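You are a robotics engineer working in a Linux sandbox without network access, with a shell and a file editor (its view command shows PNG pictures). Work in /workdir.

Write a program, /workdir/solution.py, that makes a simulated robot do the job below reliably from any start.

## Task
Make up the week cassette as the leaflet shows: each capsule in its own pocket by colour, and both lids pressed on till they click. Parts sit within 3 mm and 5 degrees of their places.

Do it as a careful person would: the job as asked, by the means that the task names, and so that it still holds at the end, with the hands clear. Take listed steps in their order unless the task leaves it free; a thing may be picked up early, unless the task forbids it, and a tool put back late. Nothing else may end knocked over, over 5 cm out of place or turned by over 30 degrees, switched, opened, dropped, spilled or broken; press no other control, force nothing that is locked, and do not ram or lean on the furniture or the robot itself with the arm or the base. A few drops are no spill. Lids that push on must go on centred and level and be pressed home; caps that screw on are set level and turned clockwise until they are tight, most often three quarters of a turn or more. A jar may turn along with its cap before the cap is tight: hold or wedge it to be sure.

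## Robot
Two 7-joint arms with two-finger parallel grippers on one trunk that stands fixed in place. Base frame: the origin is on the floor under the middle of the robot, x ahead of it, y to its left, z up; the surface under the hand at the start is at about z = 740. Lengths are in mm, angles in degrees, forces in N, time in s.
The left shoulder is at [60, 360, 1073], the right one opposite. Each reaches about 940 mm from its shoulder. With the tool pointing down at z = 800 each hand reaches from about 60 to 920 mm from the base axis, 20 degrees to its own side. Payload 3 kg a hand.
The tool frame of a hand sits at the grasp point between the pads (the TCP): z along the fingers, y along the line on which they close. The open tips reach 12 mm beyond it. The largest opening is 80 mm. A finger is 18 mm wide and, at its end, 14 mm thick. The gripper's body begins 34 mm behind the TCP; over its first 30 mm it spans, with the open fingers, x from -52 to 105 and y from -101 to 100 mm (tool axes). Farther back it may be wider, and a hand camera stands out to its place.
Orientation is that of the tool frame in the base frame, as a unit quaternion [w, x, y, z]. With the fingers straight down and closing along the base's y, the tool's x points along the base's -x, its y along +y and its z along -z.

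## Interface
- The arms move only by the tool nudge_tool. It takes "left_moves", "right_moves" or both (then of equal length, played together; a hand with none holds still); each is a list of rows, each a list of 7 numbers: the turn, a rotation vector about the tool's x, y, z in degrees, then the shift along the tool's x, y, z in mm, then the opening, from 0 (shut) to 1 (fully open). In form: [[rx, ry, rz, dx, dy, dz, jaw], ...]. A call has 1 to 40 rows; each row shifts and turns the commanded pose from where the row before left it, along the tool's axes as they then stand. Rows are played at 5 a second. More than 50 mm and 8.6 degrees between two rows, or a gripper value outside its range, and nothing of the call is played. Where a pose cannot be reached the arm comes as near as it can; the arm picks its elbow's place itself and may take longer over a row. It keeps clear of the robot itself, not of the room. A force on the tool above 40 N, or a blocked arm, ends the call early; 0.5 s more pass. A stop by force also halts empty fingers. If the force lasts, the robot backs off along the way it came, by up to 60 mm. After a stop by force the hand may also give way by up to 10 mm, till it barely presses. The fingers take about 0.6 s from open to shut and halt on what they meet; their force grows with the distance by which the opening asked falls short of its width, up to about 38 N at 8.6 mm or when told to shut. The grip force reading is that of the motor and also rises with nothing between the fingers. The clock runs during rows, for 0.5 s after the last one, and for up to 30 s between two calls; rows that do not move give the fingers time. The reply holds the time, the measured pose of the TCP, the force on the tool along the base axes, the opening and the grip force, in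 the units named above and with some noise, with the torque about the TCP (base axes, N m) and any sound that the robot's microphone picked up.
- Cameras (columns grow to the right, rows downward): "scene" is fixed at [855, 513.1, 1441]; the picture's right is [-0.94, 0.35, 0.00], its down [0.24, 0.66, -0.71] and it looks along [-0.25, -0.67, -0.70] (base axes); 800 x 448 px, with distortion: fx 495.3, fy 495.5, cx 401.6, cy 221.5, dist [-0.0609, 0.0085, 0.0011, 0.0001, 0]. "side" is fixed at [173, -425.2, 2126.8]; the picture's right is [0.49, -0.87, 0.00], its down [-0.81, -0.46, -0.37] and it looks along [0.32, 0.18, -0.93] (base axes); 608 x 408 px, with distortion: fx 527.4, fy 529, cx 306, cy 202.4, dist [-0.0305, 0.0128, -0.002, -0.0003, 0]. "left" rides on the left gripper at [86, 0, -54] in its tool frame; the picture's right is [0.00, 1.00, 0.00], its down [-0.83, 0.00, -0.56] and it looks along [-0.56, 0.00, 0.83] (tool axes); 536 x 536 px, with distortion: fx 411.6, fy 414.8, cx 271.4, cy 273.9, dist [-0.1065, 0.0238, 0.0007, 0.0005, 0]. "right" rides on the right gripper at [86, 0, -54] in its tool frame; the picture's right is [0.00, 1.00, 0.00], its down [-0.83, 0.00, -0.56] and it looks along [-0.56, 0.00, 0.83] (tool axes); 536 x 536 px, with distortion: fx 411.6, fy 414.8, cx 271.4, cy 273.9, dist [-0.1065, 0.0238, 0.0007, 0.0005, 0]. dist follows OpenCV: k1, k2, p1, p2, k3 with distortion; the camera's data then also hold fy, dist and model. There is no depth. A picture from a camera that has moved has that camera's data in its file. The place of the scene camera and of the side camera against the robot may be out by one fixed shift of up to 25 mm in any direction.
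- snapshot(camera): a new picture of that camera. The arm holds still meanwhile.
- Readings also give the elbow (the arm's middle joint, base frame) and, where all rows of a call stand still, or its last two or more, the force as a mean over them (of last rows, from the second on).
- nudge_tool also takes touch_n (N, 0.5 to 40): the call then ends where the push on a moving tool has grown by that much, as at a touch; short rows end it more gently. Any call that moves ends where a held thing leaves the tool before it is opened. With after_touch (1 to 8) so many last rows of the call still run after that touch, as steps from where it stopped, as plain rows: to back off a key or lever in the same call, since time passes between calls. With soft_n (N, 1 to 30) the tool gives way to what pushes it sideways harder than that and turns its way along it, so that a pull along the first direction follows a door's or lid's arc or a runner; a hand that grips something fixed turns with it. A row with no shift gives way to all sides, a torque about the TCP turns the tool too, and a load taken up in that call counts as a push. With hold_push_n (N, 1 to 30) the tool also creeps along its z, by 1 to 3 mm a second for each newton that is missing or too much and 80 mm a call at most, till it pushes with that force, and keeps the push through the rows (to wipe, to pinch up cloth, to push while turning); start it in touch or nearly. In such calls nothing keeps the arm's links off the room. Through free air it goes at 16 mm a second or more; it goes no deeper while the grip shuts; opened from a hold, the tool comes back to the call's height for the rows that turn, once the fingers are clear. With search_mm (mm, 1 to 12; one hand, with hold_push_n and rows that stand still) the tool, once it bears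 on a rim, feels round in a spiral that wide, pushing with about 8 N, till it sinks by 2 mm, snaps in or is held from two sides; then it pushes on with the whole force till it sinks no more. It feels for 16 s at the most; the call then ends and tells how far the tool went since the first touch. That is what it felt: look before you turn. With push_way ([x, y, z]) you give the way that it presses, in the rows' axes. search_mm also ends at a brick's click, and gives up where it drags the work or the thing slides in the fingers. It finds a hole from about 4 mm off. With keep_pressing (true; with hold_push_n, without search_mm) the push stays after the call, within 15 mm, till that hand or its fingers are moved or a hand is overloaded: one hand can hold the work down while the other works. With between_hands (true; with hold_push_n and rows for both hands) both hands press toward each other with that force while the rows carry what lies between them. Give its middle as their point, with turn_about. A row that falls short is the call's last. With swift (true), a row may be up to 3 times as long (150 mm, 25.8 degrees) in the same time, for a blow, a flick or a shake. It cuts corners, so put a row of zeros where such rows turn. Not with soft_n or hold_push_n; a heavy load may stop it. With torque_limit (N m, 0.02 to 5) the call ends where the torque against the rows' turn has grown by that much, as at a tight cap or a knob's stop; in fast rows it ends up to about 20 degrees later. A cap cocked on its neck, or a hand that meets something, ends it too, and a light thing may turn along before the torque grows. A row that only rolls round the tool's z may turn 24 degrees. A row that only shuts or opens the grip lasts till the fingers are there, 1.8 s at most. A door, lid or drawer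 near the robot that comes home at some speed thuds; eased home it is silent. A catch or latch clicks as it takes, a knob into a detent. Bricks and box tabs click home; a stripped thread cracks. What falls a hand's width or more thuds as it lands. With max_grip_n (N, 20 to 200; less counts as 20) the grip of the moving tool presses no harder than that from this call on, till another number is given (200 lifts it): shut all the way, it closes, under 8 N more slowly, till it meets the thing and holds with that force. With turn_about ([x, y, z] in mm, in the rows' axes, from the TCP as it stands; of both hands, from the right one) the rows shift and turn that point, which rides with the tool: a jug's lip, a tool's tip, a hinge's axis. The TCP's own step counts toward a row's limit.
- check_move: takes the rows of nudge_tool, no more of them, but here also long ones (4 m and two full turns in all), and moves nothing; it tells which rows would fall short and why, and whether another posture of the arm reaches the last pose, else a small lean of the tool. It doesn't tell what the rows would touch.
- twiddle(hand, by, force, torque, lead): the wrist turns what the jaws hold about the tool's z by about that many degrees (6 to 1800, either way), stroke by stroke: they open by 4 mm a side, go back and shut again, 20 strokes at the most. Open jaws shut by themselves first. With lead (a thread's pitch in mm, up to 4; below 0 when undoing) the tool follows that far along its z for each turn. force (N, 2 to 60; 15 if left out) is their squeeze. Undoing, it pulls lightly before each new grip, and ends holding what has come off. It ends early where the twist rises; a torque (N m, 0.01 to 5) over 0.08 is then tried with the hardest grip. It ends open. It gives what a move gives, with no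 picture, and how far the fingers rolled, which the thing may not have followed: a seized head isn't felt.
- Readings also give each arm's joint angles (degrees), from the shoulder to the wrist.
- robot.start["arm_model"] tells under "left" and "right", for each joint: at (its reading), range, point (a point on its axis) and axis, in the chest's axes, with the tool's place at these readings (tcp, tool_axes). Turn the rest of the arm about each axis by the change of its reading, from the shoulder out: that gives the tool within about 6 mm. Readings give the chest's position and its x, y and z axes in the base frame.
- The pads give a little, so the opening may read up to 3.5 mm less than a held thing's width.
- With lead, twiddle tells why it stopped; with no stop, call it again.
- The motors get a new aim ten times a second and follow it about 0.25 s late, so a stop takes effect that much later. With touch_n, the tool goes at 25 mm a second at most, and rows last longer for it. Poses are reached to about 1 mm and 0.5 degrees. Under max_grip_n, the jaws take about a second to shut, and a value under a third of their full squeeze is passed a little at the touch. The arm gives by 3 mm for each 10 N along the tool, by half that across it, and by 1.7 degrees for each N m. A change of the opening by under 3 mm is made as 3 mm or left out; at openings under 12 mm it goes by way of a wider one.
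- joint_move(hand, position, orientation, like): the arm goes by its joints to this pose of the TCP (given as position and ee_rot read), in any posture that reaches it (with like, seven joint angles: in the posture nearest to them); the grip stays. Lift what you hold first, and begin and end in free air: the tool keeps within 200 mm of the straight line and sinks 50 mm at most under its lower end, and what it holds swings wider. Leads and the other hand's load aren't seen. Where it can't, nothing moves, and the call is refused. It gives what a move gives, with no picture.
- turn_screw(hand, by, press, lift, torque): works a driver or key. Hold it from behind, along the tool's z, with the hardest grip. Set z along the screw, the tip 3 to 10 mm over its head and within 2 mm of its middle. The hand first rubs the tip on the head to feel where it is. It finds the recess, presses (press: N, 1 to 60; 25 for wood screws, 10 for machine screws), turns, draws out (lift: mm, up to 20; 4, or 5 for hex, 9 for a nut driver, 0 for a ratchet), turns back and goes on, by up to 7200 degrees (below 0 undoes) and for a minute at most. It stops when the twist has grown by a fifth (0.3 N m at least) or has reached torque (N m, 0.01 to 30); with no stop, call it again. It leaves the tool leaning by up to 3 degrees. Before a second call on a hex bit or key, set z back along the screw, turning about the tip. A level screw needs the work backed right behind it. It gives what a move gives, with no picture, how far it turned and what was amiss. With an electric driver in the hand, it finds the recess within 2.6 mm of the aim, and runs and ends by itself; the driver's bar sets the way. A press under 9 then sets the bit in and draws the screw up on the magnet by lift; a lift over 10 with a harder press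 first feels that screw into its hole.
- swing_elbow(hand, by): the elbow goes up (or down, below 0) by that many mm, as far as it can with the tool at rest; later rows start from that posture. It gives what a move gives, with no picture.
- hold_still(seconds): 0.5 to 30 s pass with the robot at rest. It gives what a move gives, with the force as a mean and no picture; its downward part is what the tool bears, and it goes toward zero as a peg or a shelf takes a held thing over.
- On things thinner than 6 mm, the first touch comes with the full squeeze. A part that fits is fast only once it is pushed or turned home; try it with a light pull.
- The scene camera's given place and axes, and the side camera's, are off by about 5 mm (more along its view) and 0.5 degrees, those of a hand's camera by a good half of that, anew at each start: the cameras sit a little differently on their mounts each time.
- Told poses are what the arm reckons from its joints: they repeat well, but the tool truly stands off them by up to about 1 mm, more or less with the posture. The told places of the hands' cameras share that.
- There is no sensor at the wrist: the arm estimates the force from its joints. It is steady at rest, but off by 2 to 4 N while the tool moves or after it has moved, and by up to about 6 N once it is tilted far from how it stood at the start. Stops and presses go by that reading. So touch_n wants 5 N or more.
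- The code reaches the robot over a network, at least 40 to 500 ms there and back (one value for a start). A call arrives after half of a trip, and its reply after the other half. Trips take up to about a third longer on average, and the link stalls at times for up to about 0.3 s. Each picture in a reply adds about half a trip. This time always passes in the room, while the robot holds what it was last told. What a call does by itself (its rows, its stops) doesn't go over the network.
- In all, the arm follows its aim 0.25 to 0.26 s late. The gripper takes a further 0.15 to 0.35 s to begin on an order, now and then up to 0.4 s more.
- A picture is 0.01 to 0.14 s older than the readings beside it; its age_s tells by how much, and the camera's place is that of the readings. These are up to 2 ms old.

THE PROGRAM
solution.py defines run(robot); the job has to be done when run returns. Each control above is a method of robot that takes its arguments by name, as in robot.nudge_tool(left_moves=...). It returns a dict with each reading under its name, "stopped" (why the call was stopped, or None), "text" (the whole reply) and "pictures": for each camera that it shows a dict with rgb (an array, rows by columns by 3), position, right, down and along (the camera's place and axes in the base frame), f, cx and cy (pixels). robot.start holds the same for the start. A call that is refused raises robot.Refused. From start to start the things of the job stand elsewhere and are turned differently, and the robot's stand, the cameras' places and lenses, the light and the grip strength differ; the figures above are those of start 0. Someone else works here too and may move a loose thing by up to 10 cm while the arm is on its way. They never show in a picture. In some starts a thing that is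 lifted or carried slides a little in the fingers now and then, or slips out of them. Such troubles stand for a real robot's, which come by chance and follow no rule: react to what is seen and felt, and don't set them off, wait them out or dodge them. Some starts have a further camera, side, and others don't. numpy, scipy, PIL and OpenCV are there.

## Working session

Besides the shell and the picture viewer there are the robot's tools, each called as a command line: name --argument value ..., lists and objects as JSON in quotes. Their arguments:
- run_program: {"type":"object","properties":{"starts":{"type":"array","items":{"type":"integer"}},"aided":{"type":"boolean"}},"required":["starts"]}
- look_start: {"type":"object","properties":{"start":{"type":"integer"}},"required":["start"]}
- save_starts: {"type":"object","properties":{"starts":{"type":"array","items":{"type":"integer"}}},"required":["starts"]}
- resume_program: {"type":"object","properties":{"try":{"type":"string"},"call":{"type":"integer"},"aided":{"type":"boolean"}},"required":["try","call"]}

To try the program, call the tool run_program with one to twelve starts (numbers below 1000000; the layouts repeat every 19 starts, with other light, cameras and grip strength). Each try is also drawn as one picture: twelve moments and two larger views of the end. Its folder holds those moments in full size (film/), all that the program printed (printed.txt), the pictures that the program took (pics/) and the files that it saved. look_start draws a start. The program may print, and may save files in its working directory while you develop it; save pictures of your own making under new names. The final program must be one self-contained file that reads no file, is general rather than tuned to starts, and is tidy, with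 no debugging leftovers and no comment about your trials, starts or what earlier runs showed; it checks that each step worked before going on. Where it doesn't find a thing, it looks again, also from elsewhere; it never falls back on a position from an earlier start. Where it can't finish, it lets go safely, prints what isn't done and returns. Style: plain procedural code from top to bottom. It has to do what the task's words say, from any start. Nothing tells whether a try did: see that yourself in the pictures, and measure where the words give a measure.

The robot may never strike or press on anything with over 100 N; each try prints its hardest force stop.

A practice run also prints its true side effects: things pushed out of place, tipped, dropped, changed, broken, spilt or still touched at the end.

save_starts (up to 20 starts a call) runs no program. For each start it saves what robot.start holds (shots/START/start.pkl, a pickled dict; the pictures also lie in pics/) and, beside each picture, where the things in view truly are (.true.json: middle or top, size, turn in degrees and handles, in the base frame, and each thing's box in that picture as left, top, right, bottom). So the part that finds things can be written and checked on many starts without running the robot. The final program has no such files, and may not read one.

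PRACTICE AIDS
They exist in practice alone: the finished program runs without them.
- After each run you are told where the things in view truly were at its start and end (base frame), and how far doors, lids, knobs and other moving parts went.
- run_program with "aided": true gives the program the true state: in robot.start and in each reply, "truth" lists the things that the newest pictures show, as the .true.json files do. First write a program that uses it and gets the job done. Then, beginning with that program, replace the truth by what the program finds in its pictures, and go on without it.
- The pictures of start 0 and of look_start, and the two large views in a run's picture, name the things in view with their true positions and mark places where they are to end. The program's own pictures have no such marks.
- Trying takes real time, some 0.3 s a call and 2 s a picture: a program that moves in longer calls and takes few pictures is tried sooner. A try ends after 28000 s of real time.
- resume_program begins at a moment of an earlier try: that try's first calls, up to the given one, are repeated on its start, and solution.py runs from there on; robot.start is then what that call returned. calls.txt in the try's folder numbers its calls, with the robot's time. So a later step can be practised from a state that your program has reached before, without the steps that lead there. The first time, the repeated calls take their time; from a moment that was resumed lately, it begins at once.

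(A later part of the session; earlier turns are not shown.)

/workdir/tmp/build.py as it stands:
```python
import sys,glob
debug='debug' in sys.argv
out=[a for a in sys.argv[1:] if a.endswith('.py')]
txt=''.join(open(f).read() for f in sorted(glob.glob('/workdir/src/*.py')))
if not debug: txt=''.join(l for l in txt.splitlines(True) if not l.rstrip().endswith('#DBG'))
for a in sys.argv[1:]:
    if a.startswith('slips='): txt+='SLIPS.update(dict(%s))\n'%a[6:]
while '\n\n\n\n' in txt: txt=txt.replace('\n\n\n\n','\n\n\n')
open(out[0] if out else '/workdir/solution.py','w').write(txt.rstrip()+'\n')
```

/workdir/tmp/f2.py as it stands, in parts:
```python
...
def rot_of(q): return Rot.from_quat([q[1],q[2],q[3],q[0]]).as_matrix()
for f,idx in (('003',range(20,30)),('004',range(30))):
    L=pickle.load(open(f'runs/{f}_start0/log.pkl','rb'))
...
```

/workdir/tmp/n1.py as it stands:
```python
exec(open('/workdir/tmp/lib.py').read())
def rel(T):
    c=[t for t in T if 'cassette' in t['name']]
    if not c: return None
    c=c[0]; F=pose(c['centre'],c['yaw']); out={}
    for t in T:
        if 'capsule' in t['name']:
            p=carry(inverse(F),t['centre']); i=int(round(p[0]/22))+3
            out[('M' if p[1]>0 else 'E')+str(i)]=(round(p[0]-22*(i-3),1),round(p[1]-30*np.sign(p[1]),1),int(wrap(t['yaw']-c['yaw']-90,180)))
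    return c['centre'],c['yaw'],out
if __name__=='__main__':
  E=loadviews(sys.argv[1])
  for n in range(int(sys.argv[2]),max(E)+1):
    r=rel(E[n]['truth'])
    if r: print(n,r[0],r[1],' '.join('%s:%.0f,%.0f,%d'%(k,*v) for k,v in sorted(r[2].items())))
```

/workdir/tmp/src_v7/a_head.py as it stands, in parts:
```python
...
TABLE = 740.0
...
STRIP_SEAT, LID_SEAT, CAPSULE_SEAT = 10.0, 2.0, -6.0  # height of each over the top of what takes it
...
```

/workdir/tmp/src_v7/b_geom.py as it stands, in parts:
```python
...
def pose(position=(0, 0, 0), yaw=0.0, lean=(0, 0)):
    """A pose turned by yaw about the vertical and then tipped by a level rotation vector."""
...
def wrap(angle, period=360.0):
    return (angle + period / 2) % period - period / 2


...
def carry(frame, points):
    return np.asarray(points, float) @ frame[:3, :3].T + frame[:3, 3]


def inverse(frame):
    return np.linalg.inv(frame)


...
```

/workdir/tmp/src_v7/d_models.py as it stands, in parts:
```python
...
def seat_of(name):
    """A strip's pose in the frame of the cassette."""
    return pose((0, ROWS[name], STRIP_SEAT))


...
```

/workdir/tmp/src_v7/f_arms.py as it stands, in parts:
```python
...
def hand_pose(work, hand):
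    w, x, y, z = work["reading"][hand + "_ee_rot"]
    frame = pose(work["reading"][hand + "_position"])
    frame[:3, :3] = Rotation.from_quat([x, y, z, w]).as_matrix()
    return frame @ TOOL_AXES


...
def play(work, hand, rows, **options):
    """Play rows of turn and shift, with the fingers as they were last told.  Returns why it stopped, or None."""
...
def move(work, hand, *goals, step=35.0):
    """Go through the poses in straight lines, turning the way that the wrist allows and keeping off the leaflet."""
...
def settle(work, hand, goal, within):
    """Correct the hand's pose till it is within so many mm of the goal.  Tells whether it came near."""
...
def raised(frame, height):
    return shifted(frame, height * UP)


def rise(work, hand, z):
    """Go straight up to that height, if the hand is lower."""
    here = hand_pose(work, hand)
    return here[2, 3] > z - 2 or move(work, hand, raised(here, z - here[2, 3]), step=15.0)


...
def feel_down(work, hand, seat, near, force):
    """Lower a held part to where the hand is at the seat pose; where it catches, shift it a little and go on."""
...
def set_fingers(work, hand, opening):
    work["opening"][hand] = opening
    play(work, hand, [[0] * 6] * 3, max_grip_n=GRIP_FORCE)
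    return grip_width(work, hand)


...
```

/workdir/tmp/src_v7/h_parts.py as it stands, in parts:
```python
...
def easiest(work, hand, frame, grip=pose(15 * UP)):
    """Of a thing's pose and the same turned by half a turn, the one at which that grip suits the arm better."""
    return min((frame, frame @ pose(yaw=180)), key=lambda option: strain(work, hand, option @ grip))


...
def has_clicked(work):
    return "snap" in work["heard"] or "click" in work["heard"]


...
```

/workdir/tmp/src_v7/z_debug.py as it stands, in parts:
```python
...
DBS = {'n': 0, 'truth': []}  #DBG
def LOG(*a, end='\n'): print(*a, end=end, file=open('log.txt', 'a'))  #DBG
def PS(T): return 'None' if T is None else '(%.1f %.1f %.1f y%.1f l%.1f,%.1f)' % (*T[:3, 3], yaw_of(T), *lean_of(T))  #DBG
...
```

```bash
cd /workdir; python3 tmp/n1.py 024_start50 84 2>&1 | cut -c1-230; grep -n "skew\|stroke" runs/024_start50/log.txt | cut -c1-150
```

```text
84 [618.0, -259.0, 747.0] 13.0 E1:0,0,1 E2:0,2,0 E3:0,-1,1 E4:-1,0,0 E5:-0,2,0 M0:-1,1,0 M1:-0,-0,0 M2:-1,-0,1 M3:-1,2,0 M4:-1,-0,0 M5:-1,-1,0 M6:-1,-1,-1 M9:6,348,22
85 [618.0, -259.0, 747.0] 13.0 E1:0,0,1 E2:0,2,0 E3:0,-1,1 E4:-1,0,0 E5:-0,2,0 M0:-1,1,0 M1:-0,-0,0 M2:-1,-0,1 M3:-1,2,0 M4:-1,-0,0 M5:-1,-1,0 M6:-1,-1,-1 M9:6,348,22
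86 [618.0, -259.0, 747.0] 13.0 E1:0,0,1 E2:0,2,0 E3:0,-1,1 E4:-1,0,0 E5:-0,2,0 E6:0,0,0 M0:-1,1,0 M1:-0,-0,0 M2:-1,-0,1 M3:-1,2,0 M4:-1,-0,0 M5:-1,-1,0 M6:-1,-1,-1
87 [618.0, -259.0, 747.0] 13.0 E1:0,0,1 E2:0,2,0 E3:0,-1,1 E4:-1,0,0 E5:-0,2,0 E6:0,1,1 M0:-1,1,0 M1:-0,-0,0 M2:-1,-0,1 M3:-1,2,0 M4:-1,-0,0 M5:-1,-1,0 M6:-1,-1,-1
88 [618.0, -259.0, 747.0] 13.0 E1:0,0,1 E2:0,2,0 E3:0,-1,1 E4:-1,0,0 E5:-0,2,0 E6:0,1,1 M0:-1,1,0 M1:-0,-0,0 M2:-1,-0,1 M3:-1,2,0 M4:-1,-0,0 M5:-1,-1,0 M6:-1,-1,-1
89 [618.0, -259.0, 747.0] 13.0 E1:0,0,1 E2:0,2,0 E3:0,-1,1 E4:-1,0,0 E5:-0,2,0 E6:0,1,1 M0:-1,1,0 M1:-0,-0,0 M2:-1,-0,1 M3:-1,2,0 M4:-1,-0,0 M5:-1,-1,0 M6:-1,-1,-1
90 [618.0, -259.0, 747.0] 13.0 E1:0,0,1 E2:0,2,0 E3:0,-1,1 E4:-1,0,0 E5:-0,2,0 E6:0,1,1 M0:-1,1,0 M1:-0,-0,0 M2:-1,-0,1 M3:-1,2,0 M4:-1,-0,0 M5:-1,-1,0 M6:-1,-1,-1
91 [618.0, -259.0, 747.0] 13.0 E1:0,0,1 E2:0,2,0 E3:0,-1,1 E4:-1,0,0 E5:-0,2,0 E6:0,1,1 M0:-1,1,0 M1:-0,-0,0 M2:-1,-0,1 M3:-1,2,0 M4:-1,-0,0 M5:-1,-1,0 M6:-1,-1,-1
92 [618.0, -259.0, 747.0] 13.0 E1:0,0,1 E2:0,2,0 E3:0,-1,1 E4:-1,0,0 E5:-0,2,0 E6:0,1,1 M0:-1,1,0 M1:-0,-0,0 M2:-1,-0,1 M3:-1,2,0 M4:-1,-0,0 M5:-1,-1,0 M6:-1,-1,-1
93 [618.0, -259.0, 747.0] 13.0 E1:0,0,1 E2:0,2,0 E3:0,-1,1 E4:-1,0,0 E5:-0,2,0 E6:0,1,1 M0:-1,1,0 M1:-0,-0,0 M2:-1,-0,1 M3:-1,2,0 M4:-1,-0,0 M5:-1,-1,0 M6:-1,-1,-1
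94 [618.0, -259.0, 747.0] 13.0 E1:0,0,1 E2:0,2,0 E3:0,-1,1 E4:-1,0,0 E5:-0,2,0 E6:0,1,1 M0:-1,1,0 M1:-0,-0,0 M2:-1,-0,1 M3:-1,2,0 M4:-1,-0,0 M5:-1,-1,0 M6:-1,-1,-1
95 [618.0, -259.0, 747.0] 13.0 E1:0,0,1 E2:0,2,0 E3:0,-1,1 E4:-1,0,0 E5:-0,2,0 E6:0,1,1 M0:-1,1,0 M1:-0,-0,0 M2:-1,-0,1 M3:-1,2,0 M4:-1,-0,0 M5:-1,-1,0 M6:-1,-1,-1
96 [618.0, -259.0, 747.0] 13.0 E1:0,0,1 E2:0,2,0 E3:0,-1,1 E4:-1,0,0 E5:-0,2,0 E6:0,1,1 M0:-1,1,0 M1:-0,-0,0 M2:-1,-0,1 M3:-1,2,0 M4:-1,-0,0 M5:-1,-1,0 M6:-1,-1,-1
97 [616.0, -259.0, 747.0] 13.0 E1:-2,0,0 E2:-0,1,2 E3:0,-1,0 E4:-0,0,0 E5:-1,2,0 E6:-1,2,-3 M0:-2,-1,-2 M1:-1,-2,4 M2:-0,-2,0 M3:-1,-2,-1 M4:-2,-1,-1 M5:-1,-1,0 M6:-1,-2,-6
98 [616.0, -259.0, 747.0] 13.0 E1:-2,0,0 E2:-0,1,2 E3:0,-1,0 E4:-0,0,0 E5:-1,2,0 E6:-1,2,-3 M0:-2,-1,-2 M1:-1,-2,4 M2:-0,-2,0 M3:-1,-2,-1 M4:-2,-1,-1 M5:-1,-1,0 M6:-1,-2,-6
99 [616.0, -259.0, 747.0] 13.0 E1:-2,0,0 E2:-0,1,2 E3:0,-1,0 E4:-0,0,0 E5:-1,2,0 E6:-1,2,-3 M0:-2,-1,-2 M1:-1,-2,4 M2:-0,-2,0 M3:-1,-2,-1 M4:-2,-1,-1 M5:-1,-1,0 M6:-1,-2,-6
100 [616.0, -259.0, 747.0] 13.0 E1:-2,0,0 E2:-0,1,2 E3:0,-1,0 E4:-0,0,0 E5:-1,2,0 E6:-1,2,-3 M0:-2,-1,-2 M1:-1,-2,4 M2:-0,-2,0 M3:-1,-2,-1 M4:-2,-1,-1 M5:-1,-1,0 M6:-1,-2,-6
101 [616.0, -259.0, 747.0] 13.0 E1:-2,0,0 E2:-0,1,2 E3:0,-1,0 E4:-0,0,0 E5:-1,2,0 E6:-1,2,-3 M0:-2,-1,-2 M1:-1,-2,4 M2:-0,-2,0 M3:-1,-2,-1 M4:-2,-1,-1 M5:-1,-1,0 M6:-1,-2,-6
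102 [616.0, -259.0, 747.0] 13.0 E1:-2,0,0 E2:-0,1,2 E3:0,-1,0 E4:-0,0,0 E5:-1,2,0 E6:-1,2,-3 M0:-2,-1,-2 M1:-1,-2,4 M2:-0,-2,0 M3:-1,-2,-1 M4:-2,-1,-1 M5:-1,-1,0 M6:-1,-2,-6
103 [616.0, -259.0, 747.0] 13.0 E1:-2,0,0 E2:-0,1,2 E3:0,-1,0 E4:-0,0,0 E5:-1,2,0 E6:-1,2,-3 M0:-2,-1,-2 M1:-1,-2,4 M2:-0,-2,0 M3:-1,-2,-1 M4:-2,-1,-1 M5:-1,-1,0 M6:-1,-2,-6
104 [616.0, -259.0, 747.0] 13.0 E1:-2,0,0 E2:-0,1,2 E3:0,-1,0 E4:-0,0,0 E5:-1,2,0 E6:-1,2,-3 M0:-2,-1,-2 M1:-1,-2,4 M2:-0,-2,0 M3:-1,-2,-1 M4:-2,-1,-1 M5:-1,-1,0 M6:-1,-2,-6
105 [616.0, -259.0, 747.0] 13.0 E1:-2,0,0 E2:-0,1,2 E3:0,-1,0 E4:-0,0,0 E5:-1,2,0 E6:-1,2,-3 M0:-2,-1,-2 M1:-1,-2,4 M2:-0,-2,0 M3:-1,-2,-1 M4:-2,-1,-1 M5:-1,-1,0 M6:-1,-2,-6
106 [616.0, -259.0, 747.0] 13.0 E1:-2,0,0 E2:-0,1,2 E3:0,-1,0 E4:-0,0,0 E5:-1,2,0 E6:-1,2,-3 M0:-2,-1,-2 M1:-1,-2,4 M2:-0,-2,0 M3:-1,-2,-1 M4:-2,-1,-1 M5:-1,-1,0 M6:-1,-2,-6
107 [616.0, -259.0, 747.0] 13.0 E1:-2,0,0 E2:-0,1,2 E3:0,-1,0 E4:-0,0,0 E5:-1,2,0 E6:-1,2,-3 M0:-2,-1,-2 M1:-1,-2,4 M2:-0,-2,0 M3:-1,-2,-1 M4:-2,-1,-1 M5:-1,-1,0 M6:-1,-2,-6
108 [616.0, -259.0, 747.0] 13.0 E1:-2,0,0 E2:-0,1,2 E3:0,-1,0 E4:-0,0,0 E5:-1,2,0 E6:-1,2,-3 M0:-2,-1,-2 M1:-1,-2,4 M2:-0,-2,0 M3:-1,-2,-1 M4:-2,-1,-1 M5:-1,-1,0 M6:-1,-2,-6
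109 [616.0, -259.0, 747.0] 13.0 E1:-2,0,0 E2:-0,1,2 E3:0,-1,0 E4:-0,0,0 E5:-1,2,0 E6:-1,2,-3 M0:-2,-1,-2 M1:-1,-2,4 M2:-0,-2,0 M3:-1,-2,-1 M4:-2,-1,-1 M5:-1,-1,0 M6:-1,-2,-6
110 [616.0, -259.0, 747.0] 13.0 E1:-2,0,0 E2:-0,1,2 E3:0,-1,0 E4:-0,0,0 E5:-1,2,0 E6:-1,2,-3 M0:-2,-1,-2 M1:-1,-2,4 M2:-0,-2,0 M3:-1,-2,-1 M4:-2,-1,-1 M5:-1,-1,0 M6:-1,-2,-6
111 [616.0, -259.0, 747.0] 13.0 E1:-2,0,0 E2:-0,1,2 E3:0,-1,0 E4:-0,0,0 E5:-1,2,0 E6:-1,2,-3 M0:-2,-1,-2 M1:-1,-2,4 M2:-0,-2,0 M3:-1,-2,-1 M4:-2,-1,-1 M5:-1,-1,0 M6:-1,-2,-6
112 [616.0, -259.0, 747.0] 13.0 E1:-1,-2,1 E2:-0,-1,2 E3:-0,-2,0 E4:1,-2,0 E5:-0,0,1 E6:-1,1,-3 M0:-2,-1,-2 M1:-1,-2,4 M2:-0,-2,0 M3:-1,-2,-1 M4:-2,-1,-1 M5:-1,-1,0 M6:-1,-2,-6
113 [616.0, -259.0, 747.0] 13.0 E1:-1,-2,1 E2:-0,-1,2 E3:-0,-2,0 E4:1,-2,0 E5:-0,0,1 E6:-1,1,-3 M0:-2,-1,-2 M1:-1,-2,4 M2:-0,-2,0 M3:-1,-2,-1 M4:-2,-1,-1 M5:-1,-1,0 M6:-1,-2,-6
114 [616.0, -259.0, 747.0] 13.0 E1:-1,-2,1 E2:-0,-1,2 E3:-0,-2,0 E4:1,-2,0 E5:-0,0,1 E6:-1,1,-3 M0:-2,-1,-2 M1:-1,-2,4 M2:-0,-2,0 M3:-1,-2,-1 M4:-2,-1,-1 M5:-1,-1,0 M6:-1,-2,-6
115 [616.0, -259.0, 747.0] 13.0 E1:-1,-2,1 E2:-0,-1,2 E3:-0,-2,0 E4:1,-2,0 E5:-0,0,1 E6:-1,1,-3 M0:-2,-1,-2 M1:-1,-2,4 M2:-0,-2,0 M3:-1,-2,-1 M4:-2,-1,-1 M5:-1,-1,0 M6:-1,-2,-6
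116 [616.0, -259.0, 747.0] 13.0 E1:-1,-2,1 E2:-0,-1,2 E3:-0,-2,0 E4:1,-2,0 E5:-0,0,1 E6:-1,1,-3 M0:-2,-1,-2 M1:-1,-2,4 M2:-0,-2,0 M3:-1,-2,-1 M4:-2,-1,-1 M5:-1,-1,0 M6:-1,-2,-6
117 [616.0, -259.0, 747.0] 13.0 E1:-0,-2,1 E2:-0,-1,2 E3:0,-1,4 E4:-1,-2,2 E5:1,0,-2 E6:0,1,5 M0:-1,-1,-1 M1:-1,-2,4 M2:1,-2,0 M3:0,-2,-1 M4:-1,-1,-1 M5:-1,-1,0 M6:-1,-1,-6
118 [616.0, -259.0, 747.0] 13.0 E1:-0,-2,1 E2:-0,-1,2 E3:0,-1,4 E4:-1,-2,2 E5:1,0,-2 E6:0,1,5 M0:-1,-1,-1 M1:-1,-2,4 M2:1,-2,0 M3:0,-2,-1 M4:-1,-1,-1 M5:-1,-1,0 M6:-1,-1,-6
47:  skew 0.5 (-0.5 0.5 -6.0 y0.0 l0.0,-0.0) R[0.7 0.4 z758 yaw 0]
56:  skew 0.0 (-0.7 0.3 -6.0 y-0.0 l-0.0,-0.0) R[-0.4 0.1 z758 yaw 0]
65:  skew 1.0 (0.1 0.3 -6.0 y0.0 l0.0,-0.0) R[0.0 0.2 z758 yaw 1]
74:  skew 0.0 (1.2 0.3 -6.0 y-0.0 l0.0,-0.0) R[2.8 0.2 z758 yaw 0]
83:  skew -3.0 (-0.5 -0.4 -6.0 y-0.0 l-0.0,-0.0) R[0.5 -0.8 z758 yaw -3]
85:  skew -3.0 (-0.3 -0.4 -6.0 y-0.0 l-0.0,-0.0) R[0.5 -1.1 z758 yaw -3]
87:  stroke right (-0.2 -0.0 -0.8 y0.2 l-0.0,-0.0) -0.8 [-1.5, -0.6, 1.9] -> -0.6 [0.6, 0.1, 3.9]
89:  skew -0.5 (-0.3 0.2 -6.0 y-0.0 l-0.0,-0.0) R[0.6 -0.1 z758 yaw 0]
98:  skew 0.0 (-0.5 0.1 -6.0 y-0.0 l0.0,-0.0) R[-0.2 0.6 z758 yaw 0]
110:  skew -1.0 (-0.9 0.3 -6.0 y-0.0 l0.0,-0.0) R[-0.2 0.1 z758 yaw -1]
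119:  skew 0.0 (-0.3 -0.0 -6.0 y0.0 l-0.0,-0.0) R[]
132:  skew 0.0 (-0.4 -0.3 -6.0 y0.0 l-0.0,0.0) R[0.4 -0.4 z758 yaw 1]
141:  skew -0.5 (0.7 -0.0 -6.0 y0.0 l-0.0,0.0) R[2.4 -0.5 z758 yaw 0]
150:  skew 0.0 (-0.4 0.0 -6.0 y-0.0 l-0.0,-0.0) R[-0.5 -0.6 z758 yaw 1]
159:  skew 0.0 (-0.2 0.2 -6.0 y-0.0 l0.0,-0.0) R[0.9 0.7 z758 yaw 0]
168:  skew -0.5 (0.9 -0.0 -6.0 y0.0 l0.0,0.0) R[2.7 -0.5 z758 yaw 0]
177:  skew 1.0 (-0.5 -0.0 -6.0 y0.0 l-0.0,-0.0) R[1.5 -0.8 z758 yaw 1]
```

```bash
cd /workdir; cat tmp/n2.py; python3 tmp/n2.py 023 2>&1 | cut -c1-250;  python3 tmp/n2.py 024 2>&1 | cut -c1-250
```

```text
exec(open('/workdir/tmp/n1.py').read().split("if __name__")[0])
import re
for d in sorted(sum([glob.glob('/workdir/runs/%s*'%a) for a in sys.argv[1:]],[])):
    log=open(d+'/log.txt').read()
    if '=== lids' not in log: continue
    log=log[log.index('=== lids'):]; E=loadviews(os.path.basename(d))
    for m in re.finditer(r'#(\d+) held [^\n]*\n(cassette[^\n]*\nstrip under.*?)#(\d+)',log,re.S):
        a,b=int(m.group(1)),int(m.group(3)); body=m.group(2)
        ra,rb=rel(E[a]['truth']),rel(E[b]['truth'])
        if ra is None or rb is None: ch='?'
        else: ch=' '.join('%s:%d>%d'%(k,ra[2][k][2],rb[2][k][2]) for k in ra[2] if k in rb[2] and abs(ra[2][k][2]-rb[2][k][2])>1)+' moved %d'%sum(np.hypot(*np.subtract(ra[2][k][:2],rb[2][k][:2]))>1.2 for k in ra[2] if k in rb[2])
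        ev=[]
        for l in body.splitlines():
            if l.startswith('stopped'): ev.append('t'+l.split('(')[-1].split()[2])
            if l.startswith('lowered'): ev.append('L'+'/'.join(l.split('(')[1].split()[:3]))
            if l.startswith('heard'): ev.append('SNAP')
            if l.startswith('pressed'): ev.append('P'+l.split()[1])
        print(os.path.basename(d)[1:].replace('start',''),' '.join(ev),'|',ch)
23_38 t782.8 L0.5/-0.3/0.4 t782.5 P18 SNAP t778.3 P28 |  moved 2
23_38 t781.3 L0.9/0.2/0.0 t781.1 P18 SNAP t778.2 P28 | E5:2>0 E1:-3>0 moved 7
23_39 t782.6 L-0.9/0.4/0.1 SNAP t781.3 P18 |  moved 1
23_39 t786.3 L-0.4/-0.5/3.7 SNAP t781.2 P18 | E5:2>0 E1:-2>6 E0:-2>0 E4:0>-7 moved 4
23_40 L0.1/-0.4/0.3 SNAP t780.0 P18 |  moved 0
23_40 t782.6 L-0.3/0.3/1.7 t782.2 P18 t781.2 P28 t780.5 P37 |  moved 9
23_40 t779.0 L0.1/-0.4/0.1 t779.0 P18 SNAP t777.9 P28 |  moved 5
23_41 t781.5 L-0.3/-0.1/-0.1 SNAP t780.2 P18 |  moved 4
23_41 t787.6 L0.1/0.4/2.1 SNAP t786.1 P18 |  moved 2
23_42 t783.0 L0.2/0.2/0.6 SNAP t781.6 P18 |  moved 4
23_42 t787.4 L0.9/0.0/6.6 t787.6 L-1.1/0.2/6.8 t787.5 L1.4/0.3/6.7 t787.5 L0.3/1.2/6.7 t787.5 L0.6/-0.7/6.7 | E4:2>0 moved 6
23_42 t787.6 L-0.2/0.0/1.0 SNAP t786.1 P18 |  moved 0
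23_43 t782.9 L-0.0/0.1/1.0 t782.7 P18 SNAP t778.4 P28 |  moved 4
23_43 L1.2/0.2/0.5 SNAP t780.1 P18 |  moved 1
23_44 t783.2 L-0.0/-0.2/1.3 SNAP t781.9 P18 |  moved 0
23_44 L0.7/0.0/0.1 SNAP t779.2 P18 | E2:-4>-2 moved 3
23_45 t781.9 L-0.4/0.6/0.2 t781.8 P18 SNAP t778.0 P28 |  moved 2
23_45 t782.5 L0.7/0.6/0.9 SNAP t780.9 P18 | E5:-3>0 moved 5
23_46 L0.6/0.3/-0.2 SNAP t778.4 P18 |  moved 6
23_46 t783.1 L0.1/0.4/1.1 t782.9 P18 SNAP t778.5 P28 |  moved 1
23_47 t783.1 L0.5/-0.6/0.7 t783.1 P18 SNAP t781.8 P28 |  moved 0
23_47 t782.5 L0.5/0.3/0.0 t782.5 P18 SNAP t779.9 P28 |  moved 3
23_48 t782.7 L0.8/-0.4/1.0 t782.6 P18 SNAP t780.6 P28 |  moved 2
23_48 t782.9 L0.4/0.1/0.8 t782.7 P18 SNAP t781.2 P28 |  moved 3
23_49 t782.5 L0.5/-0.3/0.8 SNAP t781.1 P18 |  moved 0
23_49 t782.9 L-0.3/-0.1/0.9 SNAP t781.5 P18 |  moved 1
24_50 t783.7 L1.1/0.2/1.8 t783.1 P18 SNAP t778.5 P28 | M1:0>4 M0:0>-2 M6:-1>-6 E6:1>-3 E2:0>2 moved 7
24_50 t781.6 L0.3/0.1/0.9 t781.5 P18 SNAP t778.4 P28 | E5:1>-2 E6:-3>5 E4:0>2 E3:0>4 moved 3
24_51 t783.2 L-0.2/-0.2/0.6 SNAP t781.8 P18 |  moved 0
24_51 L0.6/-0.2/-0.3 SNAP t778.7 P18 |  moved 0
24_52 t783.5 L0.2/-0.8/0.7 t783.4 P18 SNAP t779.3 P28 |  moved 1
24_52 t784.4 L-0.2/-0.0/1.6 SNAP t782.9 P18 |  moved 2
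24_53 t782.4 L0.3/-0.4/0.8 t781.8 P18 t779.6 P28 SNAP t778.2 P37 |  moved 2
24_53 t782.0 L0.1/-0.4/0.2 t781.8 P18 SNAP t778.2 P28 |  moved 0
24_54 t785.4 L-0.4/-0.0/3.3 t783.5 L-2.6/-0.6/1.4 t783.3 P18 t780.7 P28 t780.6 P37 |  moved 0
24_54 L-0.5/0.4/-2.8 t780.5 P18 t780.5 P28 t780.5 P37 |  moved 1
24_54 t781.7 L0.6/-0.1/0.6 t781.5 P18 SNAP t777.5 P28 |  moved 1
24_54 t782.1 L-0.5/-0.1/1.7 t781.9 P18 t778.6 P28 SNAP t777.4 P37 |  moved 2
24_55 t782.0 L0.2/0.1/1.1 t781.9 P18 SNAP t777.8 P28 |  moved 1
24_55 t782.5 L-0.1/-0.2/0.5 t782.4 P18 SNAP t777.8 P28 |  moved 0
24_56 t782.8 L0.5/-0.5/1.4 SNAP t781.6 P18 |  moved 1
24_56 t784.0 L0.5/0.6/1.6 t783.9 P18 SNAP t782.0 P28 | E1:3>-1 moved 4
24_58 t782.7 L-0.6/0.3/1.0 t782.5 P18 SNAP t778.3 P28 | M1:-2>0 moved 3
24_58 t782.1 L0.2/0.0/0.3 SNAP t780.9 P18 |  moved 0
```

```bash
cd /workdir; cat tmp/dev.py; cat tmp/lib.py; cat tmp/ed.py; ls tmp/drv*; tail -5 runs/024_start50/calls.txt | cut -c1-200
```

```text
# usage: dev.py RUN VIEW driver.py  -> solution.py that resumes with the state of that view; prints the call number
import sys,base64,subprocess
exec(open('/workdir/tmp/lib.py').read())
run,n,drv=sys.argv[1],int(sys.argv[2]),sys.argv[3]
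e=loadviews(run)[n]; st=dict(e['state'])
calls=[l.split()[0] for l in open(f'/workdir/runs/{run}/calls.txt') if 'snapshot' in l]
def lit(o):
    if isinstance(o,np.ndarray): return 'np.array(%r)'%o.tolist()
    if isinstance(o,dict): return '{'+','.join(f'{k!r}:{lit(v)}' for k,v in o.items())+'}'
    if isinstance(o,(list,tuple)): return ('[%s]' if isinstance(o,list) else '(%s,)')%','.join(map(lit,o))
    return repr(o) if not isinstance(o,np.generic) else repr(o.item())
subprocess.run(['python3','/workdir/tmp/build.py','debug'])
open('/workdir/solution.py','a').write(f'''

def run(robot):
    work = dict(robot=robot, reading=robot.start, busy={e['hand']!r}, opening={{h: robot.start[h + '_width'] for h in SIDES}}, capsules=[], misses=[], doubts=[], closed=set(), heard='',
                shoulder={{h: np.array([60., 360. * SIDES[h], 1073.]) for h in SIDES}},
                plan={{'morning': 'green red green red green white white'.split(), 'evening': 'black white black red black green black'.split()}})
    work.update({lit(st)})
    HOOK(work)
    drive(work, {e['hand']!r})

'''+open(drv).read())
print('resume',run,'call',calls[n-1],'hand',e['hand'])
import glob,pickle,json,os,sys,time
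for _f in sorted(glob.glob('/workdir/src/*.py')): exec(compile(open(_f).read(),_f,'exec'))
np.set_printoptions(suppress=True,precision=2,linewidth=170)
def save(n,im): cv2.imwrite(n,np.ascontiguousarray(im[:,:,::-1]))
def told_tool(r,h):
    q=r[h+'_ee_rot']; T=pose(r[h+'_position']); T[:3,:3]=Rotation.from_quat([*q[1:],q[0]]).as_matrix(); return T@TOOL_AXES
def loadlog(n):
    return pickle.load(open(f'/workdir/runs/00{5 if n<10 else 6}_start{n}/log.pkl','rb'))
RUNS=[n for n in range(19) if n!=14]
def meanpose(Ts):
    T=pose(np.mean([t[:3,3] for t in Ts],0)); T[:3,:3]=Rotation.from_matrix([t[:3,:3] for t in Ts]).mean().as_matrix(); return T
def loadpic(f):
    p=json.load(open(f[:-4]+'.json')); p={k:(np.array(v) if isinstance(v,list) else v) for k,v in p.items()}; p['rgb']=cv2.imread(f)[:,:,::-1].copy(); return p
def overlay(view,items,sc=2,gamma=.7,mask=True):
    im=(255*(view["rgb"]/260.)**gamma).astype(np.uint8)
    if mask: im[view['free']==0,2]=200
    im=cv2.resize(im,None,fx=sc,fy=sc,interpolation=cv2.INTER_CUBIC)
    for P,col in items:
        for uv in project(view,P): cv2.circle(im,tuple(int(round(v*16)) for v in (uv+.5)*sc-.5),16,col,-1,cv2.LINE_AA,4)
    return im[::-1,::-1]
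def opts(view,outline,T): return carry(T,outline(carry(inverse(T),view['camera'][:3,3]))[:,:3])
SC=[]
def logviews(n,tags=('survey',)):
    G=loadlog(n); M=pickle.load(open('/workdir/tmp/mounts.pkl','rb')); V=[]
    gain={h:find_gain([e['pic'] for e in G['log'] if e['tag']=='survey' and e['hand']==h],M[n,h][1],80) for h in SIDES}
    for e in G['log']:
        if e['tag'] in tags:
            told,mount=M[n,e['hand']]; V.append(hiding_fingers(make_view(e['pic'],camera_pose(e['pic'])@inverse(told),mount,gain[e['hand']]),e['r'][e['hand']+'_width']))
    T={}
    for e in [G['start']]+G['log']:
        for t in e['truth']: T[t['name'],tuple(t['centre'])]=t
    return V,list(T.values())
def ps(T): return '(%.1f %.1f %.1f y%.1f l%.1f,%.1f)'%(*T[:3,3],yaw_of(T),*lean_of(T))
def mosaic(V,area,step,z):
    P=plane_points(area,step,z); out=np.zeros(P.shape,np.uint8); best=np.zeros(P.shape[:2])
    for v in V:
        px=project(v,P); w=sample(v['free'],px,cv2.INTER_NEAREST)/np.linalg.norm(P-v['camera'][:3,3],axis=2)
        m=w>best; out[m]=sample(v['rgb'],px)[m]; best=np.maximum(best,w)
    return out
def up(im): return np.ascontiguousarray(im.transpose(1,0,2)[::-1,::-1])
def loadviews(run):
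    out={}
    f=open(sorted(glob.glob(f'/workdir/runs/{run}*/views.pkl')+glob.glob(f'/workdir/runs/{run}/views.pkl'),key=len)[0],'rb')
    while True:
        try: e=pickle.load(f)
        except EOFError: break
        out[e['n']]=e
    if 'gain' not in out[1]['state']:
        g={}
        for h in SIDES:
            es=[e for e in out.values() if e['hand']==h][:3]
            if es: g[h]=find_gain([dict(e['pic'],rgb=cv2.imdecode(e['png'],cv2.IMREAD_COLOR)) for e in es],es[0]['state']['mount'][h],es[0]['width']) if es[0]['width']>70 else np.ones(3)
        for e in out.values(): e['state']['gain']=g
    return out
def mkview(e):
    pic=dict(e['pic'],rgb=cv2.imdecode(e['png'],cv2.IMREAD_COLOR))
    v=make_view(pic,e['H'],e['state']['mount'][e['hand']],e['state']['gain'][e['hand']])
    return dict(hiding_fingers(v,e['width']),whole=v['free'])
def sub(f,a,b,cnt=1):
    f='/workdir/src/'+f+'.py'; s=open(f).read(); assert s.count(a)>=1,(f,a); open(f,'w').write(s.replace(a,b,cnt))
def cut(f,start,end,new):
    f='/workdir/src/'+f+'.py'; s=open(f).read(); i=s.index(start); j=s.index(end,i) if end else len(s); open(f,'w').write(s[:i]+new+s[j:])
tmp/drv_drop.py
tmp/drv_lid.py
tmp/drv_st.py
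526 854.3 s nudge_tool
527 854.4 s snapshot
528 855.4 s nudge_tool
529 856.8 s nudge_tool
530 860.2 s nudge_tool
```

```bash
cd /workdir; cat > tmp/drv_press.py <<'EOF'
def CAPS(work, tag):
    T = work['reading'].get('truth') or []
    c = [t for t in T if 'cassette' in t['name']]
    s = ''
    if c:
        F = pose(c[0]['centre'], c[0]['yaw']); out = {}
        for t in T:
            p = carry(inverse(F), t['centre'])
            if 'capsule' in t['name']:
                i = int(round(p[0] / 22)) + 3
                out[('M' if p[1] > 0 else 'E') + str(i)] = '%.0f,%.0f,%d' % (p[0] - 22 * (i - 3), p[1] - 30 * np.sign(p[1]), wrap(t['yaw'] - c[0]['yaw'] - 90, 180))
            if 'strip' in t['name']: out['s' + t['name'][0]] = '%d,%d,%d,t%d' % (*t['centre'], t['tilt'])
        out['c'] = '%d,%d,%d' % tuple(c[0]['centre'])
        old = DBS.get('caps', {}); DBS['caps'] = out
        s = ' '.join('%s:%s' % (k, v) for k, v in sorted(out.items()) if old.get(k) != v)
    LOG(tag, PS(hand_pose(work, 'right')), np.array(work['reading']['right_force']), np.array(work['reading']['right_torque']), s)
def drive(work, hand):
    name = 'morning'; held = pose((4.1, -0.2, -15.3))
    target = inverse(work["cassette"]) @ easiest(work, hand, work["cassette"] @ raised(seat_of(name), LID_SEAT))
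    work['cassette'] = pose((617.4, -259.1, 754.6), 12.7)
    seat = work['cassette'] @ target @ inverse(held)
    move(work, hand, raised(seat, 24), raised(seat, 10)); settle(work, hand, raised(seat, 10), 0.4); CAPS(work, 'above')
    feel_down(work, hand, seat, 2.5, 7); CAPS(work, 'on')
    for k in range(14):
        play(work, hand, [[0, 0, 0, 0, 0, 0.5]] * 2); CAPS(work, 'down')
        if has_clicked(work): break
    for k in range(12):
        play(work, hand, [[0, 0, 0, 0, 0, -0.5]] * 2); CAPS(work, 'up')
        if work['reading']['right_force'][2] < 4: break
    set_fingers(work, hand, 24); CAPS(work, 'open')
    rise(work, hand, TABLE + 90); CAPS(work, 'risen')
EOF
python3 tmp/dev.py 024_start50 96 tmp/drv_press.py
```

```text
resume 024_start50 call 428 hand right
```

resume_program --try "024_start50" --call 428 --aided true

```text
start 50: the program ran to its end; ended at 727 s after 32 calls; force stops 0; side effects: none; picture: runs/025_start50/film.png
truly, at the start (base frame, mm): week cassette middle [621.0, -258.0, 747.0], turned 14.0 degrees; morning strip middle [568.0, -591.0, 753.0], turned -85.0 degrees; moringa capsule middle [589.0, 35.0, 749.0], turned -91.0 degrees; beetroot capsule middle [695.0, 50.0, 749.0], turned 7.0 degrees; moringa capsule middle [430.0, -50.0, 745.0], turned 39.0 degrees; beetroot capsule middle [701.0, -29.0, 749.0], turned 100.0 degrees; moringa capsule middle [481.0, -76.0, 745.0], turned -134.0 degrees; calcium capsule middle [766.0, 65.0, 749.0], turned 129.0 degrees; calcium capsule middle [766.0, -27.0, 749.0], turned 167.0 degrees; evening strip middle [636.0, -584.0, 753.0], turned -85.0 degrees; black seed capsule middle [668.0, 140.0, 749.0], turned -55.0 degrees; calcium capsule middle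 [725.0, 141.0, 749.0], turned -105.0 degrees; black seed capsule middle [617.0, 48.0, 749.0], turned 92.0 degrees; beetroot capsule middle [695.0, 100.0, 749.0], turned -7.0 degrees; black seed capsule middle [641.0, 12.0, 749.0], turned -167.0 degrees; moringa capsule middle [552.0, 95.0, 749.0], turned -38.0 degrees
truly, at the end (base frame, mm): week cassette middle [618.0, -259.0, 747.0], turned 13.0 degrees; morning strip middle [608.0, -231.0, 755.0], turned 13.0 degrees; moringa capsule middle [667.0, -276.0, 758.0], turned -77.0 degrees; beetroot capsule middle [611.0, -231.0, 758.0], turned 103.0 degrees; moringa capsule middle [590.0, -235.0, 758.0], turned 104.0 degrees; beetroot capsule middle [569.0, -241.0, 758.0], turned 102.0 degrees; moringa capsule middle [547.0, -245.0, 758.0], turned -77.0 degrees; calcium capsule middle [676.0, -217.0, 758.0], turned 102.0 degrees; calcium capsule middle [654.0, -221.0, 758.0], turned -77.0 degrees; evening strip middle [621.0, -288.0, 755.0], turned 13.0 degrees; black seed capsule middle [689.0, -272.0, 758.0], turned -76.0 degrees; calcium capsule middle [582.0, -298.0, 758.0], turned -76.0 degrees; black seed capsule middle [645.0, -283.0, 758.0], turned 103.0 degrees; beetroot capsule middle [625.0, -289.0, 758.0], turned 103.0 degrees; black seed capsule middle [603.0, -291.0, 758.0], turned -77.0 degrees; moringa capsule middle [633.0, -226.0, 758.0], turned -77.0 degrees
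```

```bash
cd /workdir; cat runs/025_start50/log.txt | cut -c1-260
```

```text
settle 0.73 0.26
above (606.4 -231.1 792.2 y12.7 l0.2,-0.1) [-0.9 -1.3 -1.1] [ 0.18 -0.19  0.  ] E1:0,0,1 E2:0,2,0 E3:0,-1,1 E4:-1,1,0 E5:-0,2,0 E6:0,1,1 M0:-1,1,0 M1:-0,-0,0 M2:-1,-0,1 M3:-1,2,0 M4:-1,-0,0 M5:-1,-1,0 M6:-1,-1,-1 c:618,-259,747 se:620,-288,755,t0 sm:607,-230,7
stopped right in row 11 (right hand): touch (606.5 -230.6 783.3 y12.7 l0.2,-0.4)
lowered (-0.3 -0.0 1.4 y0.0 l0.1,-0.5) [-0.2, -1.4, 0.0] None
on (606.5 -230.6 783.3 y12.7 l0.2,-0.4) [-0.2 -1.4  0. ] [ 0.21 -0.13 -0.05] M0:0,1,0 M1:1,-0,0 M2:0,-0,1 M3:0,2,0 M4:0,-0,0 M5:-0,-0,0 M6:0,-1,-1 sm:608,-230,755,t0
down (607.0 -231.0 783.3 y12.9 l0.0,-0.3) [-0.1 -0.3  2.4] [ 0.17 -0.25  0.06] M2:1,-1,1 M5:1,-0,0
down (606.9 -230.9 783.3 y12.7 l-0.1,-0.2) [ 0.2 -1.6  3.7] [ 0.13 -0.23  0.02] M2:0,-0,1 M5:-0,-0,0
down (607.3 -230.6 783.1 y12.7 l0.0,-0.2) [-2.9 -1.5  6.7] [ 0.15 -0.2   0.  ] M0:1,0,0 M2:1,0,1 M5:1,-0,0
down (607.3 -230.6 783.1 y12.7 l-0.1,-0.2) [-1.5 -2.3  8.3] [ 0.12 -0.16  0.03] 
down (607.3 -230.5 783.1 y12.7 l-0.1,-0.2) [-2.2 -2.6 10.7] [ 0.1  -0.12  0.02] 
down (607.3 -230.5 783.0 y12.7 l-0.1,-0.2) [-3.3 -2.9 12.8] [ 0.11 -0.12  0.02] E1:-0,-1,1 E2:-0,1,0 E3:-0,-2,0 E4:-1,-0,0 E5:-0,1,0 E6:0,0,1 M0:1,-1,0 M1:0,-1,0 M2:1,-1,1 M3:-0,1,0 M4:0,-1,0 M5:1,-1,0 M6:-0,-2,-1 c:618,-258,747
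down (607.3 -230.5 783.0 y12.7 l0.0,-0.2) [-2.6 -1.2 14.4] [ 0.12 -0.04  0.  ] 
down (607.3 -230.4 783.0 y12.7 l-0.1,-0.1) [-5.2 -3.5 17.8] [ 0.11 -0.07  0.03] se:621,-288,755,t0
down (607.4 -230.4 783.0 y12.7 l-0.1,-0.1) [-4.4 -1.8 19. ] [0.11 0.   0.  ] 
down (607.4 -230.4 783.0 y12.7 l-0.1,-0.1) [-5.4 -2.  21.5] [0.11 0.   0.  ] M3:0,2,0
down (607.4 -230.4 783.0 y12.7 l-0.1,-0.2) [-6.3 -2.3 23.7] [0.1  0.01 0.01] M4:1,-1,0
down (607.5 -230.4 782.7 y12.7 l-0.1,-0.4) [-6.8 -2.5 25.2] [ 0.11 -0.02  0.01] M1:1,-2,0
down (607.6 -230.4 782.4 y12.7 l-0.1,-0.4) [-7.1 -2.6 25.5] [ 0.11 -0.04  0.01] 
down (607.9 -230.2 781.3 y12.7 l-0.1,-0.4) [-6.4 -2.4 25.4] [ 0.11 -0.01  0.03] 
up (607.9 -230.2 781.2 y12.7 l-0.1,-0.4) [-6.3 -2.3 23.5] [ 0.13 -0.05  0.03] 
up (607.9 -230.2 781.2 y12.7 l-0.1,-0.4) [-5.4 -2.1 21.2] [ 0.12 -0.08  0.03] E1:0,0,1
up (608.0 -230.2 781.3 y12.7 l-0.1,-0.4) [-4.6 -1.8 18.8] [ 0.14 -0.1  -0.01] 
up (608.0 -230.2 781.3 y12.7 l-0.1,-0.4) [-3.6 -1.6 16.6] [ 0.14 -0.1   0.03] 
up (608.0 -230.2 781.3 y12.7 l-0.1,-0.4) [-2.8 -1.3 14.3] [ 0.15 -0.13  0.02] 
up (608.0 -230.2 781.3 y12.7 l-0.1,-0.4) [-2.  -1.  12.1] [ 0.16 -0.17 -0.01] 
up (608.0 -230.2 781.3 y12.7 l-0.1,-0.4) [-1.1 -0.8  9.8] [ 0.14 -0.17  0.  ] 
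up (608.0 -230.2 781.3 y12.7 l-0.1,-0.4) [-0.2 -0.5  7.5] [ 0.16 -0.2   0.03] 
up (608.0 -230.3 781.3 y12.7 l0.0,-0.3) [ 0.8 -0.3  5.2] [ 0.16 -0.22  0.01] M3:-0,1,0
up (607.7 -230.4 781.3 y12.7 l0.0,-0.3) [ 1.  -0.4  3.2] [ 0.16 -0.25  0.03] M1:0,-1,0 M4:0,-1,0
open (606.9 -230.1 781.4 y12.7 l0.2,-0.1) [0.4 0.7 3.9] [ 0.13 -0.05  0.01] E2:0,2,0 E3:0,-1,0 E4:-1,1,0 E5:-0,2,0 E6:0,1,1 M0:-0,-0,0 M1:0,-1,-1 M2:0,-0,1 M3:-1,-1,0 M5:-0,-1,0 c:618,-259,747 sm:608,-231,755,t0
risen (606.5 -231.1 827.6 y12.7 l0.2,0.1) [-0.4  0.  -0.8] [ 0.07 -0.17  0.04] 
```

```bash
cd /workdir; python3 - <<'EOF'
s=open('tmp/drv_press.py').read()
s=s.replace("range(14)","range(30)").replace("range(12)","range(22)").replace("play(work, hand, [[0, 0, 0, 0, 0, 0.5]] * 2); CAPS(work, 'down')","play(work, hand, [[0, 0, 0, 0, 0, 0.5]] * (10 if k == 0 else 2)); CAPS(work, 'down')").replace("play(work, hand, [[0, 0, 0, 0, 0, -0.5]] * 2)","play(work, hand, [[0, 0, 0, 0, 0, -0.5]] * 6)")
open('tmp/drv_press.py','w').write(s)
EOF
python3 tmp/dev.py 024_start50 96 tmp/drv_press.py
```

```text
resume 024_start50 call 428 hand right
```

resume_program --try "024_start50" --call 428 --aided true

```text
start 50: the program ran to its end; ended at 735 s after 36 calls; force stops 1, the hardest at 40 N; side effects: none; picture: runs/026_start50/film.png
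truly, at the start (base frame, mm): week cassette middle [621.0, -258.0, 747.0], turned 14.0 degrees; morning strip middle [568.0, -591.0, 753.0], turned -85.0 degrees; moringa capsule middle [589.0, 35.0, 749.0], turned -91.0 degrees; beetroot capsule middle [695.0, 50.0, 749.0], turned 7.0 degrees; moringa capsule middle [430.0, -50.0, 745.0], turned 39.0 degrees; beetroot capsule middle [701.0, -29.0, 749.0], turned 100.0 degrees; moringa capsule middle [481.0, -76.0, 745.0], turned -134.0 degrees; calcium capsule middle [766.0, 65.0, 749.0], turned 129.0 degrees; calcium capsule middle [766.0, -27.0, 749.0], turned 167.0 degrees; evening strip middle [636.0, -584.0, 753.0], turned -85.0 degrees; black seed capsule middle [668.0, 140.0, 749.0], turned -55.0 degrees; calcium capsule middle [725.0, 141.0, 749.0], turned -105.0 degrees; black seed capsule middle [617.0, 48.0, 749.0], turned 92.0 degrees; beetroot capsule middle [695.0, 100.0, 749.0], turned -7.0 degrees; black seed capsule middle [641.0, 12.0, 749.0], turned -167.0 degrees; moringa capsule middle [552.0, 95.0, 749.0], turned -38.0 degrees
truly, at the end (base frame, mm): week cassette middle [616.0, -259.0, 747.0], turned 13.0 degrees; morning strip middle [605.0, -231.0, 755.0], turned 13.0 degrees; moringa capsule middle [666.0, -276.0, 758.0], turned -77.0 degrees; beetroot capsule middle [610.0, -231.0, 758.0], turned 96.0 degrees; moringa capsule middle [588.0, -236.0, 758.0], turned 103.0 degrees; beetroot capsule middle [566.0, -241.0, 758.0], turned 103.0 degrees; moringa capsule middle [546.0, -244.0, 758.0], turned -77.0 degrees; calcium capsule middle [674.0, -216.0, 758.0], turned 107.0 degrees; calcium capsule middle [651.0, -219.0, 758.0], turned -73.0 degrees; evening strip middle [620.0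, -288.0, 755.0], turned 13.0 degrees; black seed capsule middle [688.0, -272.0, 758.0], turned -75.0 degrees; calcium capsule middle [581.0, -298.0, 758.0], turned -76.0 degrees; black seed capsule middle [645.0, -283.0, 758.0], turned 103.0 degrees; beetroot capsule middle [624.0, -289.0, 758.0], turned 104.0 degrees; black seed capsule middle [603.0, -291.0, 758.0], turned -77.0 degrees; moringa capsule middle [630.0, -226.0, 758.0], turned -77.0 degrees
```

```bash
cd /workdir; cat runs/026_start50/log.txt | cut -c1-230 | tail -n +5
```

```text
on (606.7 -230.0 783.3 y12.7 l0.2,-0.3) [-0.1 -2.1  0.4] [ 0.33 -0.11  0.01] M0:0,1,0 M1:1,-0,0 M2:0,1,1 M4:0,-0,0 M5:-0,-0,0 M6:0,-1,-1 sm:608,-230,755,t0
down (607.0 -230.2 783.2 y12.7 l-0.0,0.1) [-4.6 -2.9 11.8] [ 0.24 -0.14  0.04] M3:0,2,0 M5:1,-0,0
down (607.1 -230.1 783.2 y12.7 l-0.0,0.1) [-5.6 -3.1 14.2] [ 0.24 -0.11  0.05] E3:0,-1,0 M2:1,0,1 M3:0,3,0
down (607.1 -230.1 783.2 y12.7 l-0.0,0.1) [-3.8 -3.8 15.9] [ 0.21 -0.07  0.08] E1:-0,-1,1 E2:-0,1,0 E3:-0,-2,0 E4:-1,-0,0 E5:-0,1,0 E6:0,0,1 M0:-0,-0,0 M1:0,-1,0 M2:1,-1,1 M3:0,2,0 M4:0,-1,0 M5:1,-1,0 M6:-0,-2,-1 c:618,-258,747 se
down (607.1 -230.0 783.2 y12.7 l-0.0,0.1) [-4.6 -4.1 18.1] [ 0.22 -0.04  0.06] M0:1,-1,0
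down (607.1 -230.0 783.2 y12.7 l-0.0,0.1) [-4.1 -2.4 19.7] [0.22 0.01 0.06] 
down (607.2 -230.0 783.2 y12.7 l-0.0,0.1) [-5.1 -2.7 22.3] [0.21 0.02 0.06] 
down (607.2 -230.0 783.1 y12.6 l0.0,0.0) [-6.1 -3.  24.5] [0.2  0.01 0.05] M4:1,-1,0
down (607.4 -230.0 782.7 y12.6 l-0.1,-0.0) [-6.9 -3.2 25.7] [ 0.22 -0.02  0.04] 
down (607.5 -230.0 782.4 y12.7 l-0.1,-0.1) [-6.7 -3.4 25.9] [ 0.22 -0.01  0.05] M1:1,-2,0
down (607.8 -229.9 781.3 y12.7 l-0.1,-0.1) [-6.7 -3.6 26.3] [0.25 0.   0.01] 
down (607.9 -229.9 781.2 y12.7 l0.0,-0.2) [-8.4 -4.1 28.6] [ 0.26 -0.03  0.01] 
down (608.0 -229.8 781.1 y12.7 l-0.1,-0.2) [-9.4 -4.2 31. ] [ 0.25 -0.03  0.01] E1:0,0,1
down (608.0 -229.8 781.1 y12.7 l-0.1,-0.4) [-10.3  -4.5  33.2] [ 0.25 -0.04  0.  ] sm:608,-229,755,t0
down (608.1 -229.8 781.1 y12.7 l-0.1,-0.4) [-11.2  -4.9  35.6] [ 0.27 -0.03 -0.01] M4:1,-0,0
stopped right in row 2 (right hand): the force on the tool passed its limit at 40 N (the readings are from after the stop); the commanded pose is now the measured one (609.3 -229.9 781.8 y12.7 l0.1,-0.5)
down (609.3 -229.9 781.8 y12.7 l0.1,-0.5) [ 0.8 -1.1  3.5] [0.22 0.15 0.01] E4:-0,-1,0 M3:-0,1,0 M4:1,-1,0 M6:-0,-2,0 sm:608,-230,755,t0
down (609.2 -230.2 780.6 y12.7 l-0.1,-0.0) [ 1.5 -0.7  2.5] [ 0.13  0.24 -0.03] E1:1,-0,1 E2:1,2,0 E3:1,-1,1 E4:-0,0,0 E5:1,2,0 E6:1,1,1 M0:1,0,1 M1:-1,-1,0 M2:0,-0,0 M3:-1,-1,-7 M4:-1,-1,0 M5:-1,1,5 M6:0,-1,4 c:617,-259,747 se:62
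down (609.5 -230.1 779.7 y12.7 l-0.1,-0.0) [ 1.1 -0.8  3.7] [0.08 0.26 0.  ] 
down (609.7 -230.0 779.6 y12.7 l-0.1,-0.0) [ 0.6 -0.9  5.7] [0.08 0.26 0.  ] 
down (609.6 -229.7 779.5 y12.7 l-0.1,-0.1) [ 1.2 -1.4  7.5] [0.05 0.23 0.01] 
down (609.9 -229.8 779.5 y12.7 l-0.1,-0.2) [ 0.  -0.1  9.8] [0.09 0.23 0.01] 
down (610.0 -229.6 779.5 y12.7 l-0.1,-0.4) [ 1.1 -0.2 11.5] [ 0.1   0.23 -0.01] M3:0,-1,-7
down (610.1 -229.6 779.5 y12.9 l-0.1,-0.4) [ 0.  -0.8 13.7] [0.09 0.21 0.  ] 
down (610.2 -229.6 779.4 y12.7 l-0.1,-0.5) [-1.1 -1.1 16. ] [0.09 0.2  0.02] M5:0,1,5
down (610.3 -229.6 779.3 y12.7 l-0.1,-0.5) [-1.9 -1.3 18.2] [0.09 0.21 0.02] 
heard snap
down (610.3 -229.7 778.1 y12.7 l-0.1,-0.5) [-3.4 -1.6 19.7] [0.11 0.21 0.04] M0:1,1,1 se:621,-288,755,t0 sm:607,-230,755,t0
up (610.4 -229.7 778.2 y12.7 l-0.1,-0.5) [ 0.4 -0.3 11.9] [0.13 0.11 0.03] M6:1,-1,4
up (610.1 -229.8 778.2 y12.7 l-0.1,-0.5) [1.7 0.  5.3] [0.14 0.02 0.01] M0:1,0,0 M6:0,-1,4 sm:606,-230,755,t0
up (608.8 -229.4 779.0 y12.7 l-0.1,-0.5) [ 1.8 -0.6 -1.1] [ 0.18 -0.07  0.03] E1:0,0,1 E3:0,-1,1 E5:-0,2,0 E6:0,1,1 M0:0,2,1 M1:-1,-0,0 M2:-1,-0,0 M3:-0,-0,-7 M4:-2,0,0 M5:-1,2,5 M6:-1,0,4 se:620,-288,755,t0 sm:605,-230,755,t0
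open (608.7 -230.3 780.0 y12.7 l-0.1,-0.5) [ 1.  -0.1 -0.1] [ 0.15  0.01 -0.08] E1:1,-0,1 E2:2,2,0 E3:1,-1,1 E4:1,0,0 E5:1,2,0 E6:1,1,2 M0:1,0,0 M1:-1,-1,0 M2:-0,-1,0 M3:0,-1,-7 M4:-1,-1,0 M5:-1,1,4 M6:0,-1,4 c:616,-259,747 sm:605
risen (608.7 -230.0 829.6 y12.7 l-0.1,-0.5) [-1.3  0.5 -0.3] [ 0.11 -0.15 -0.08] 
```

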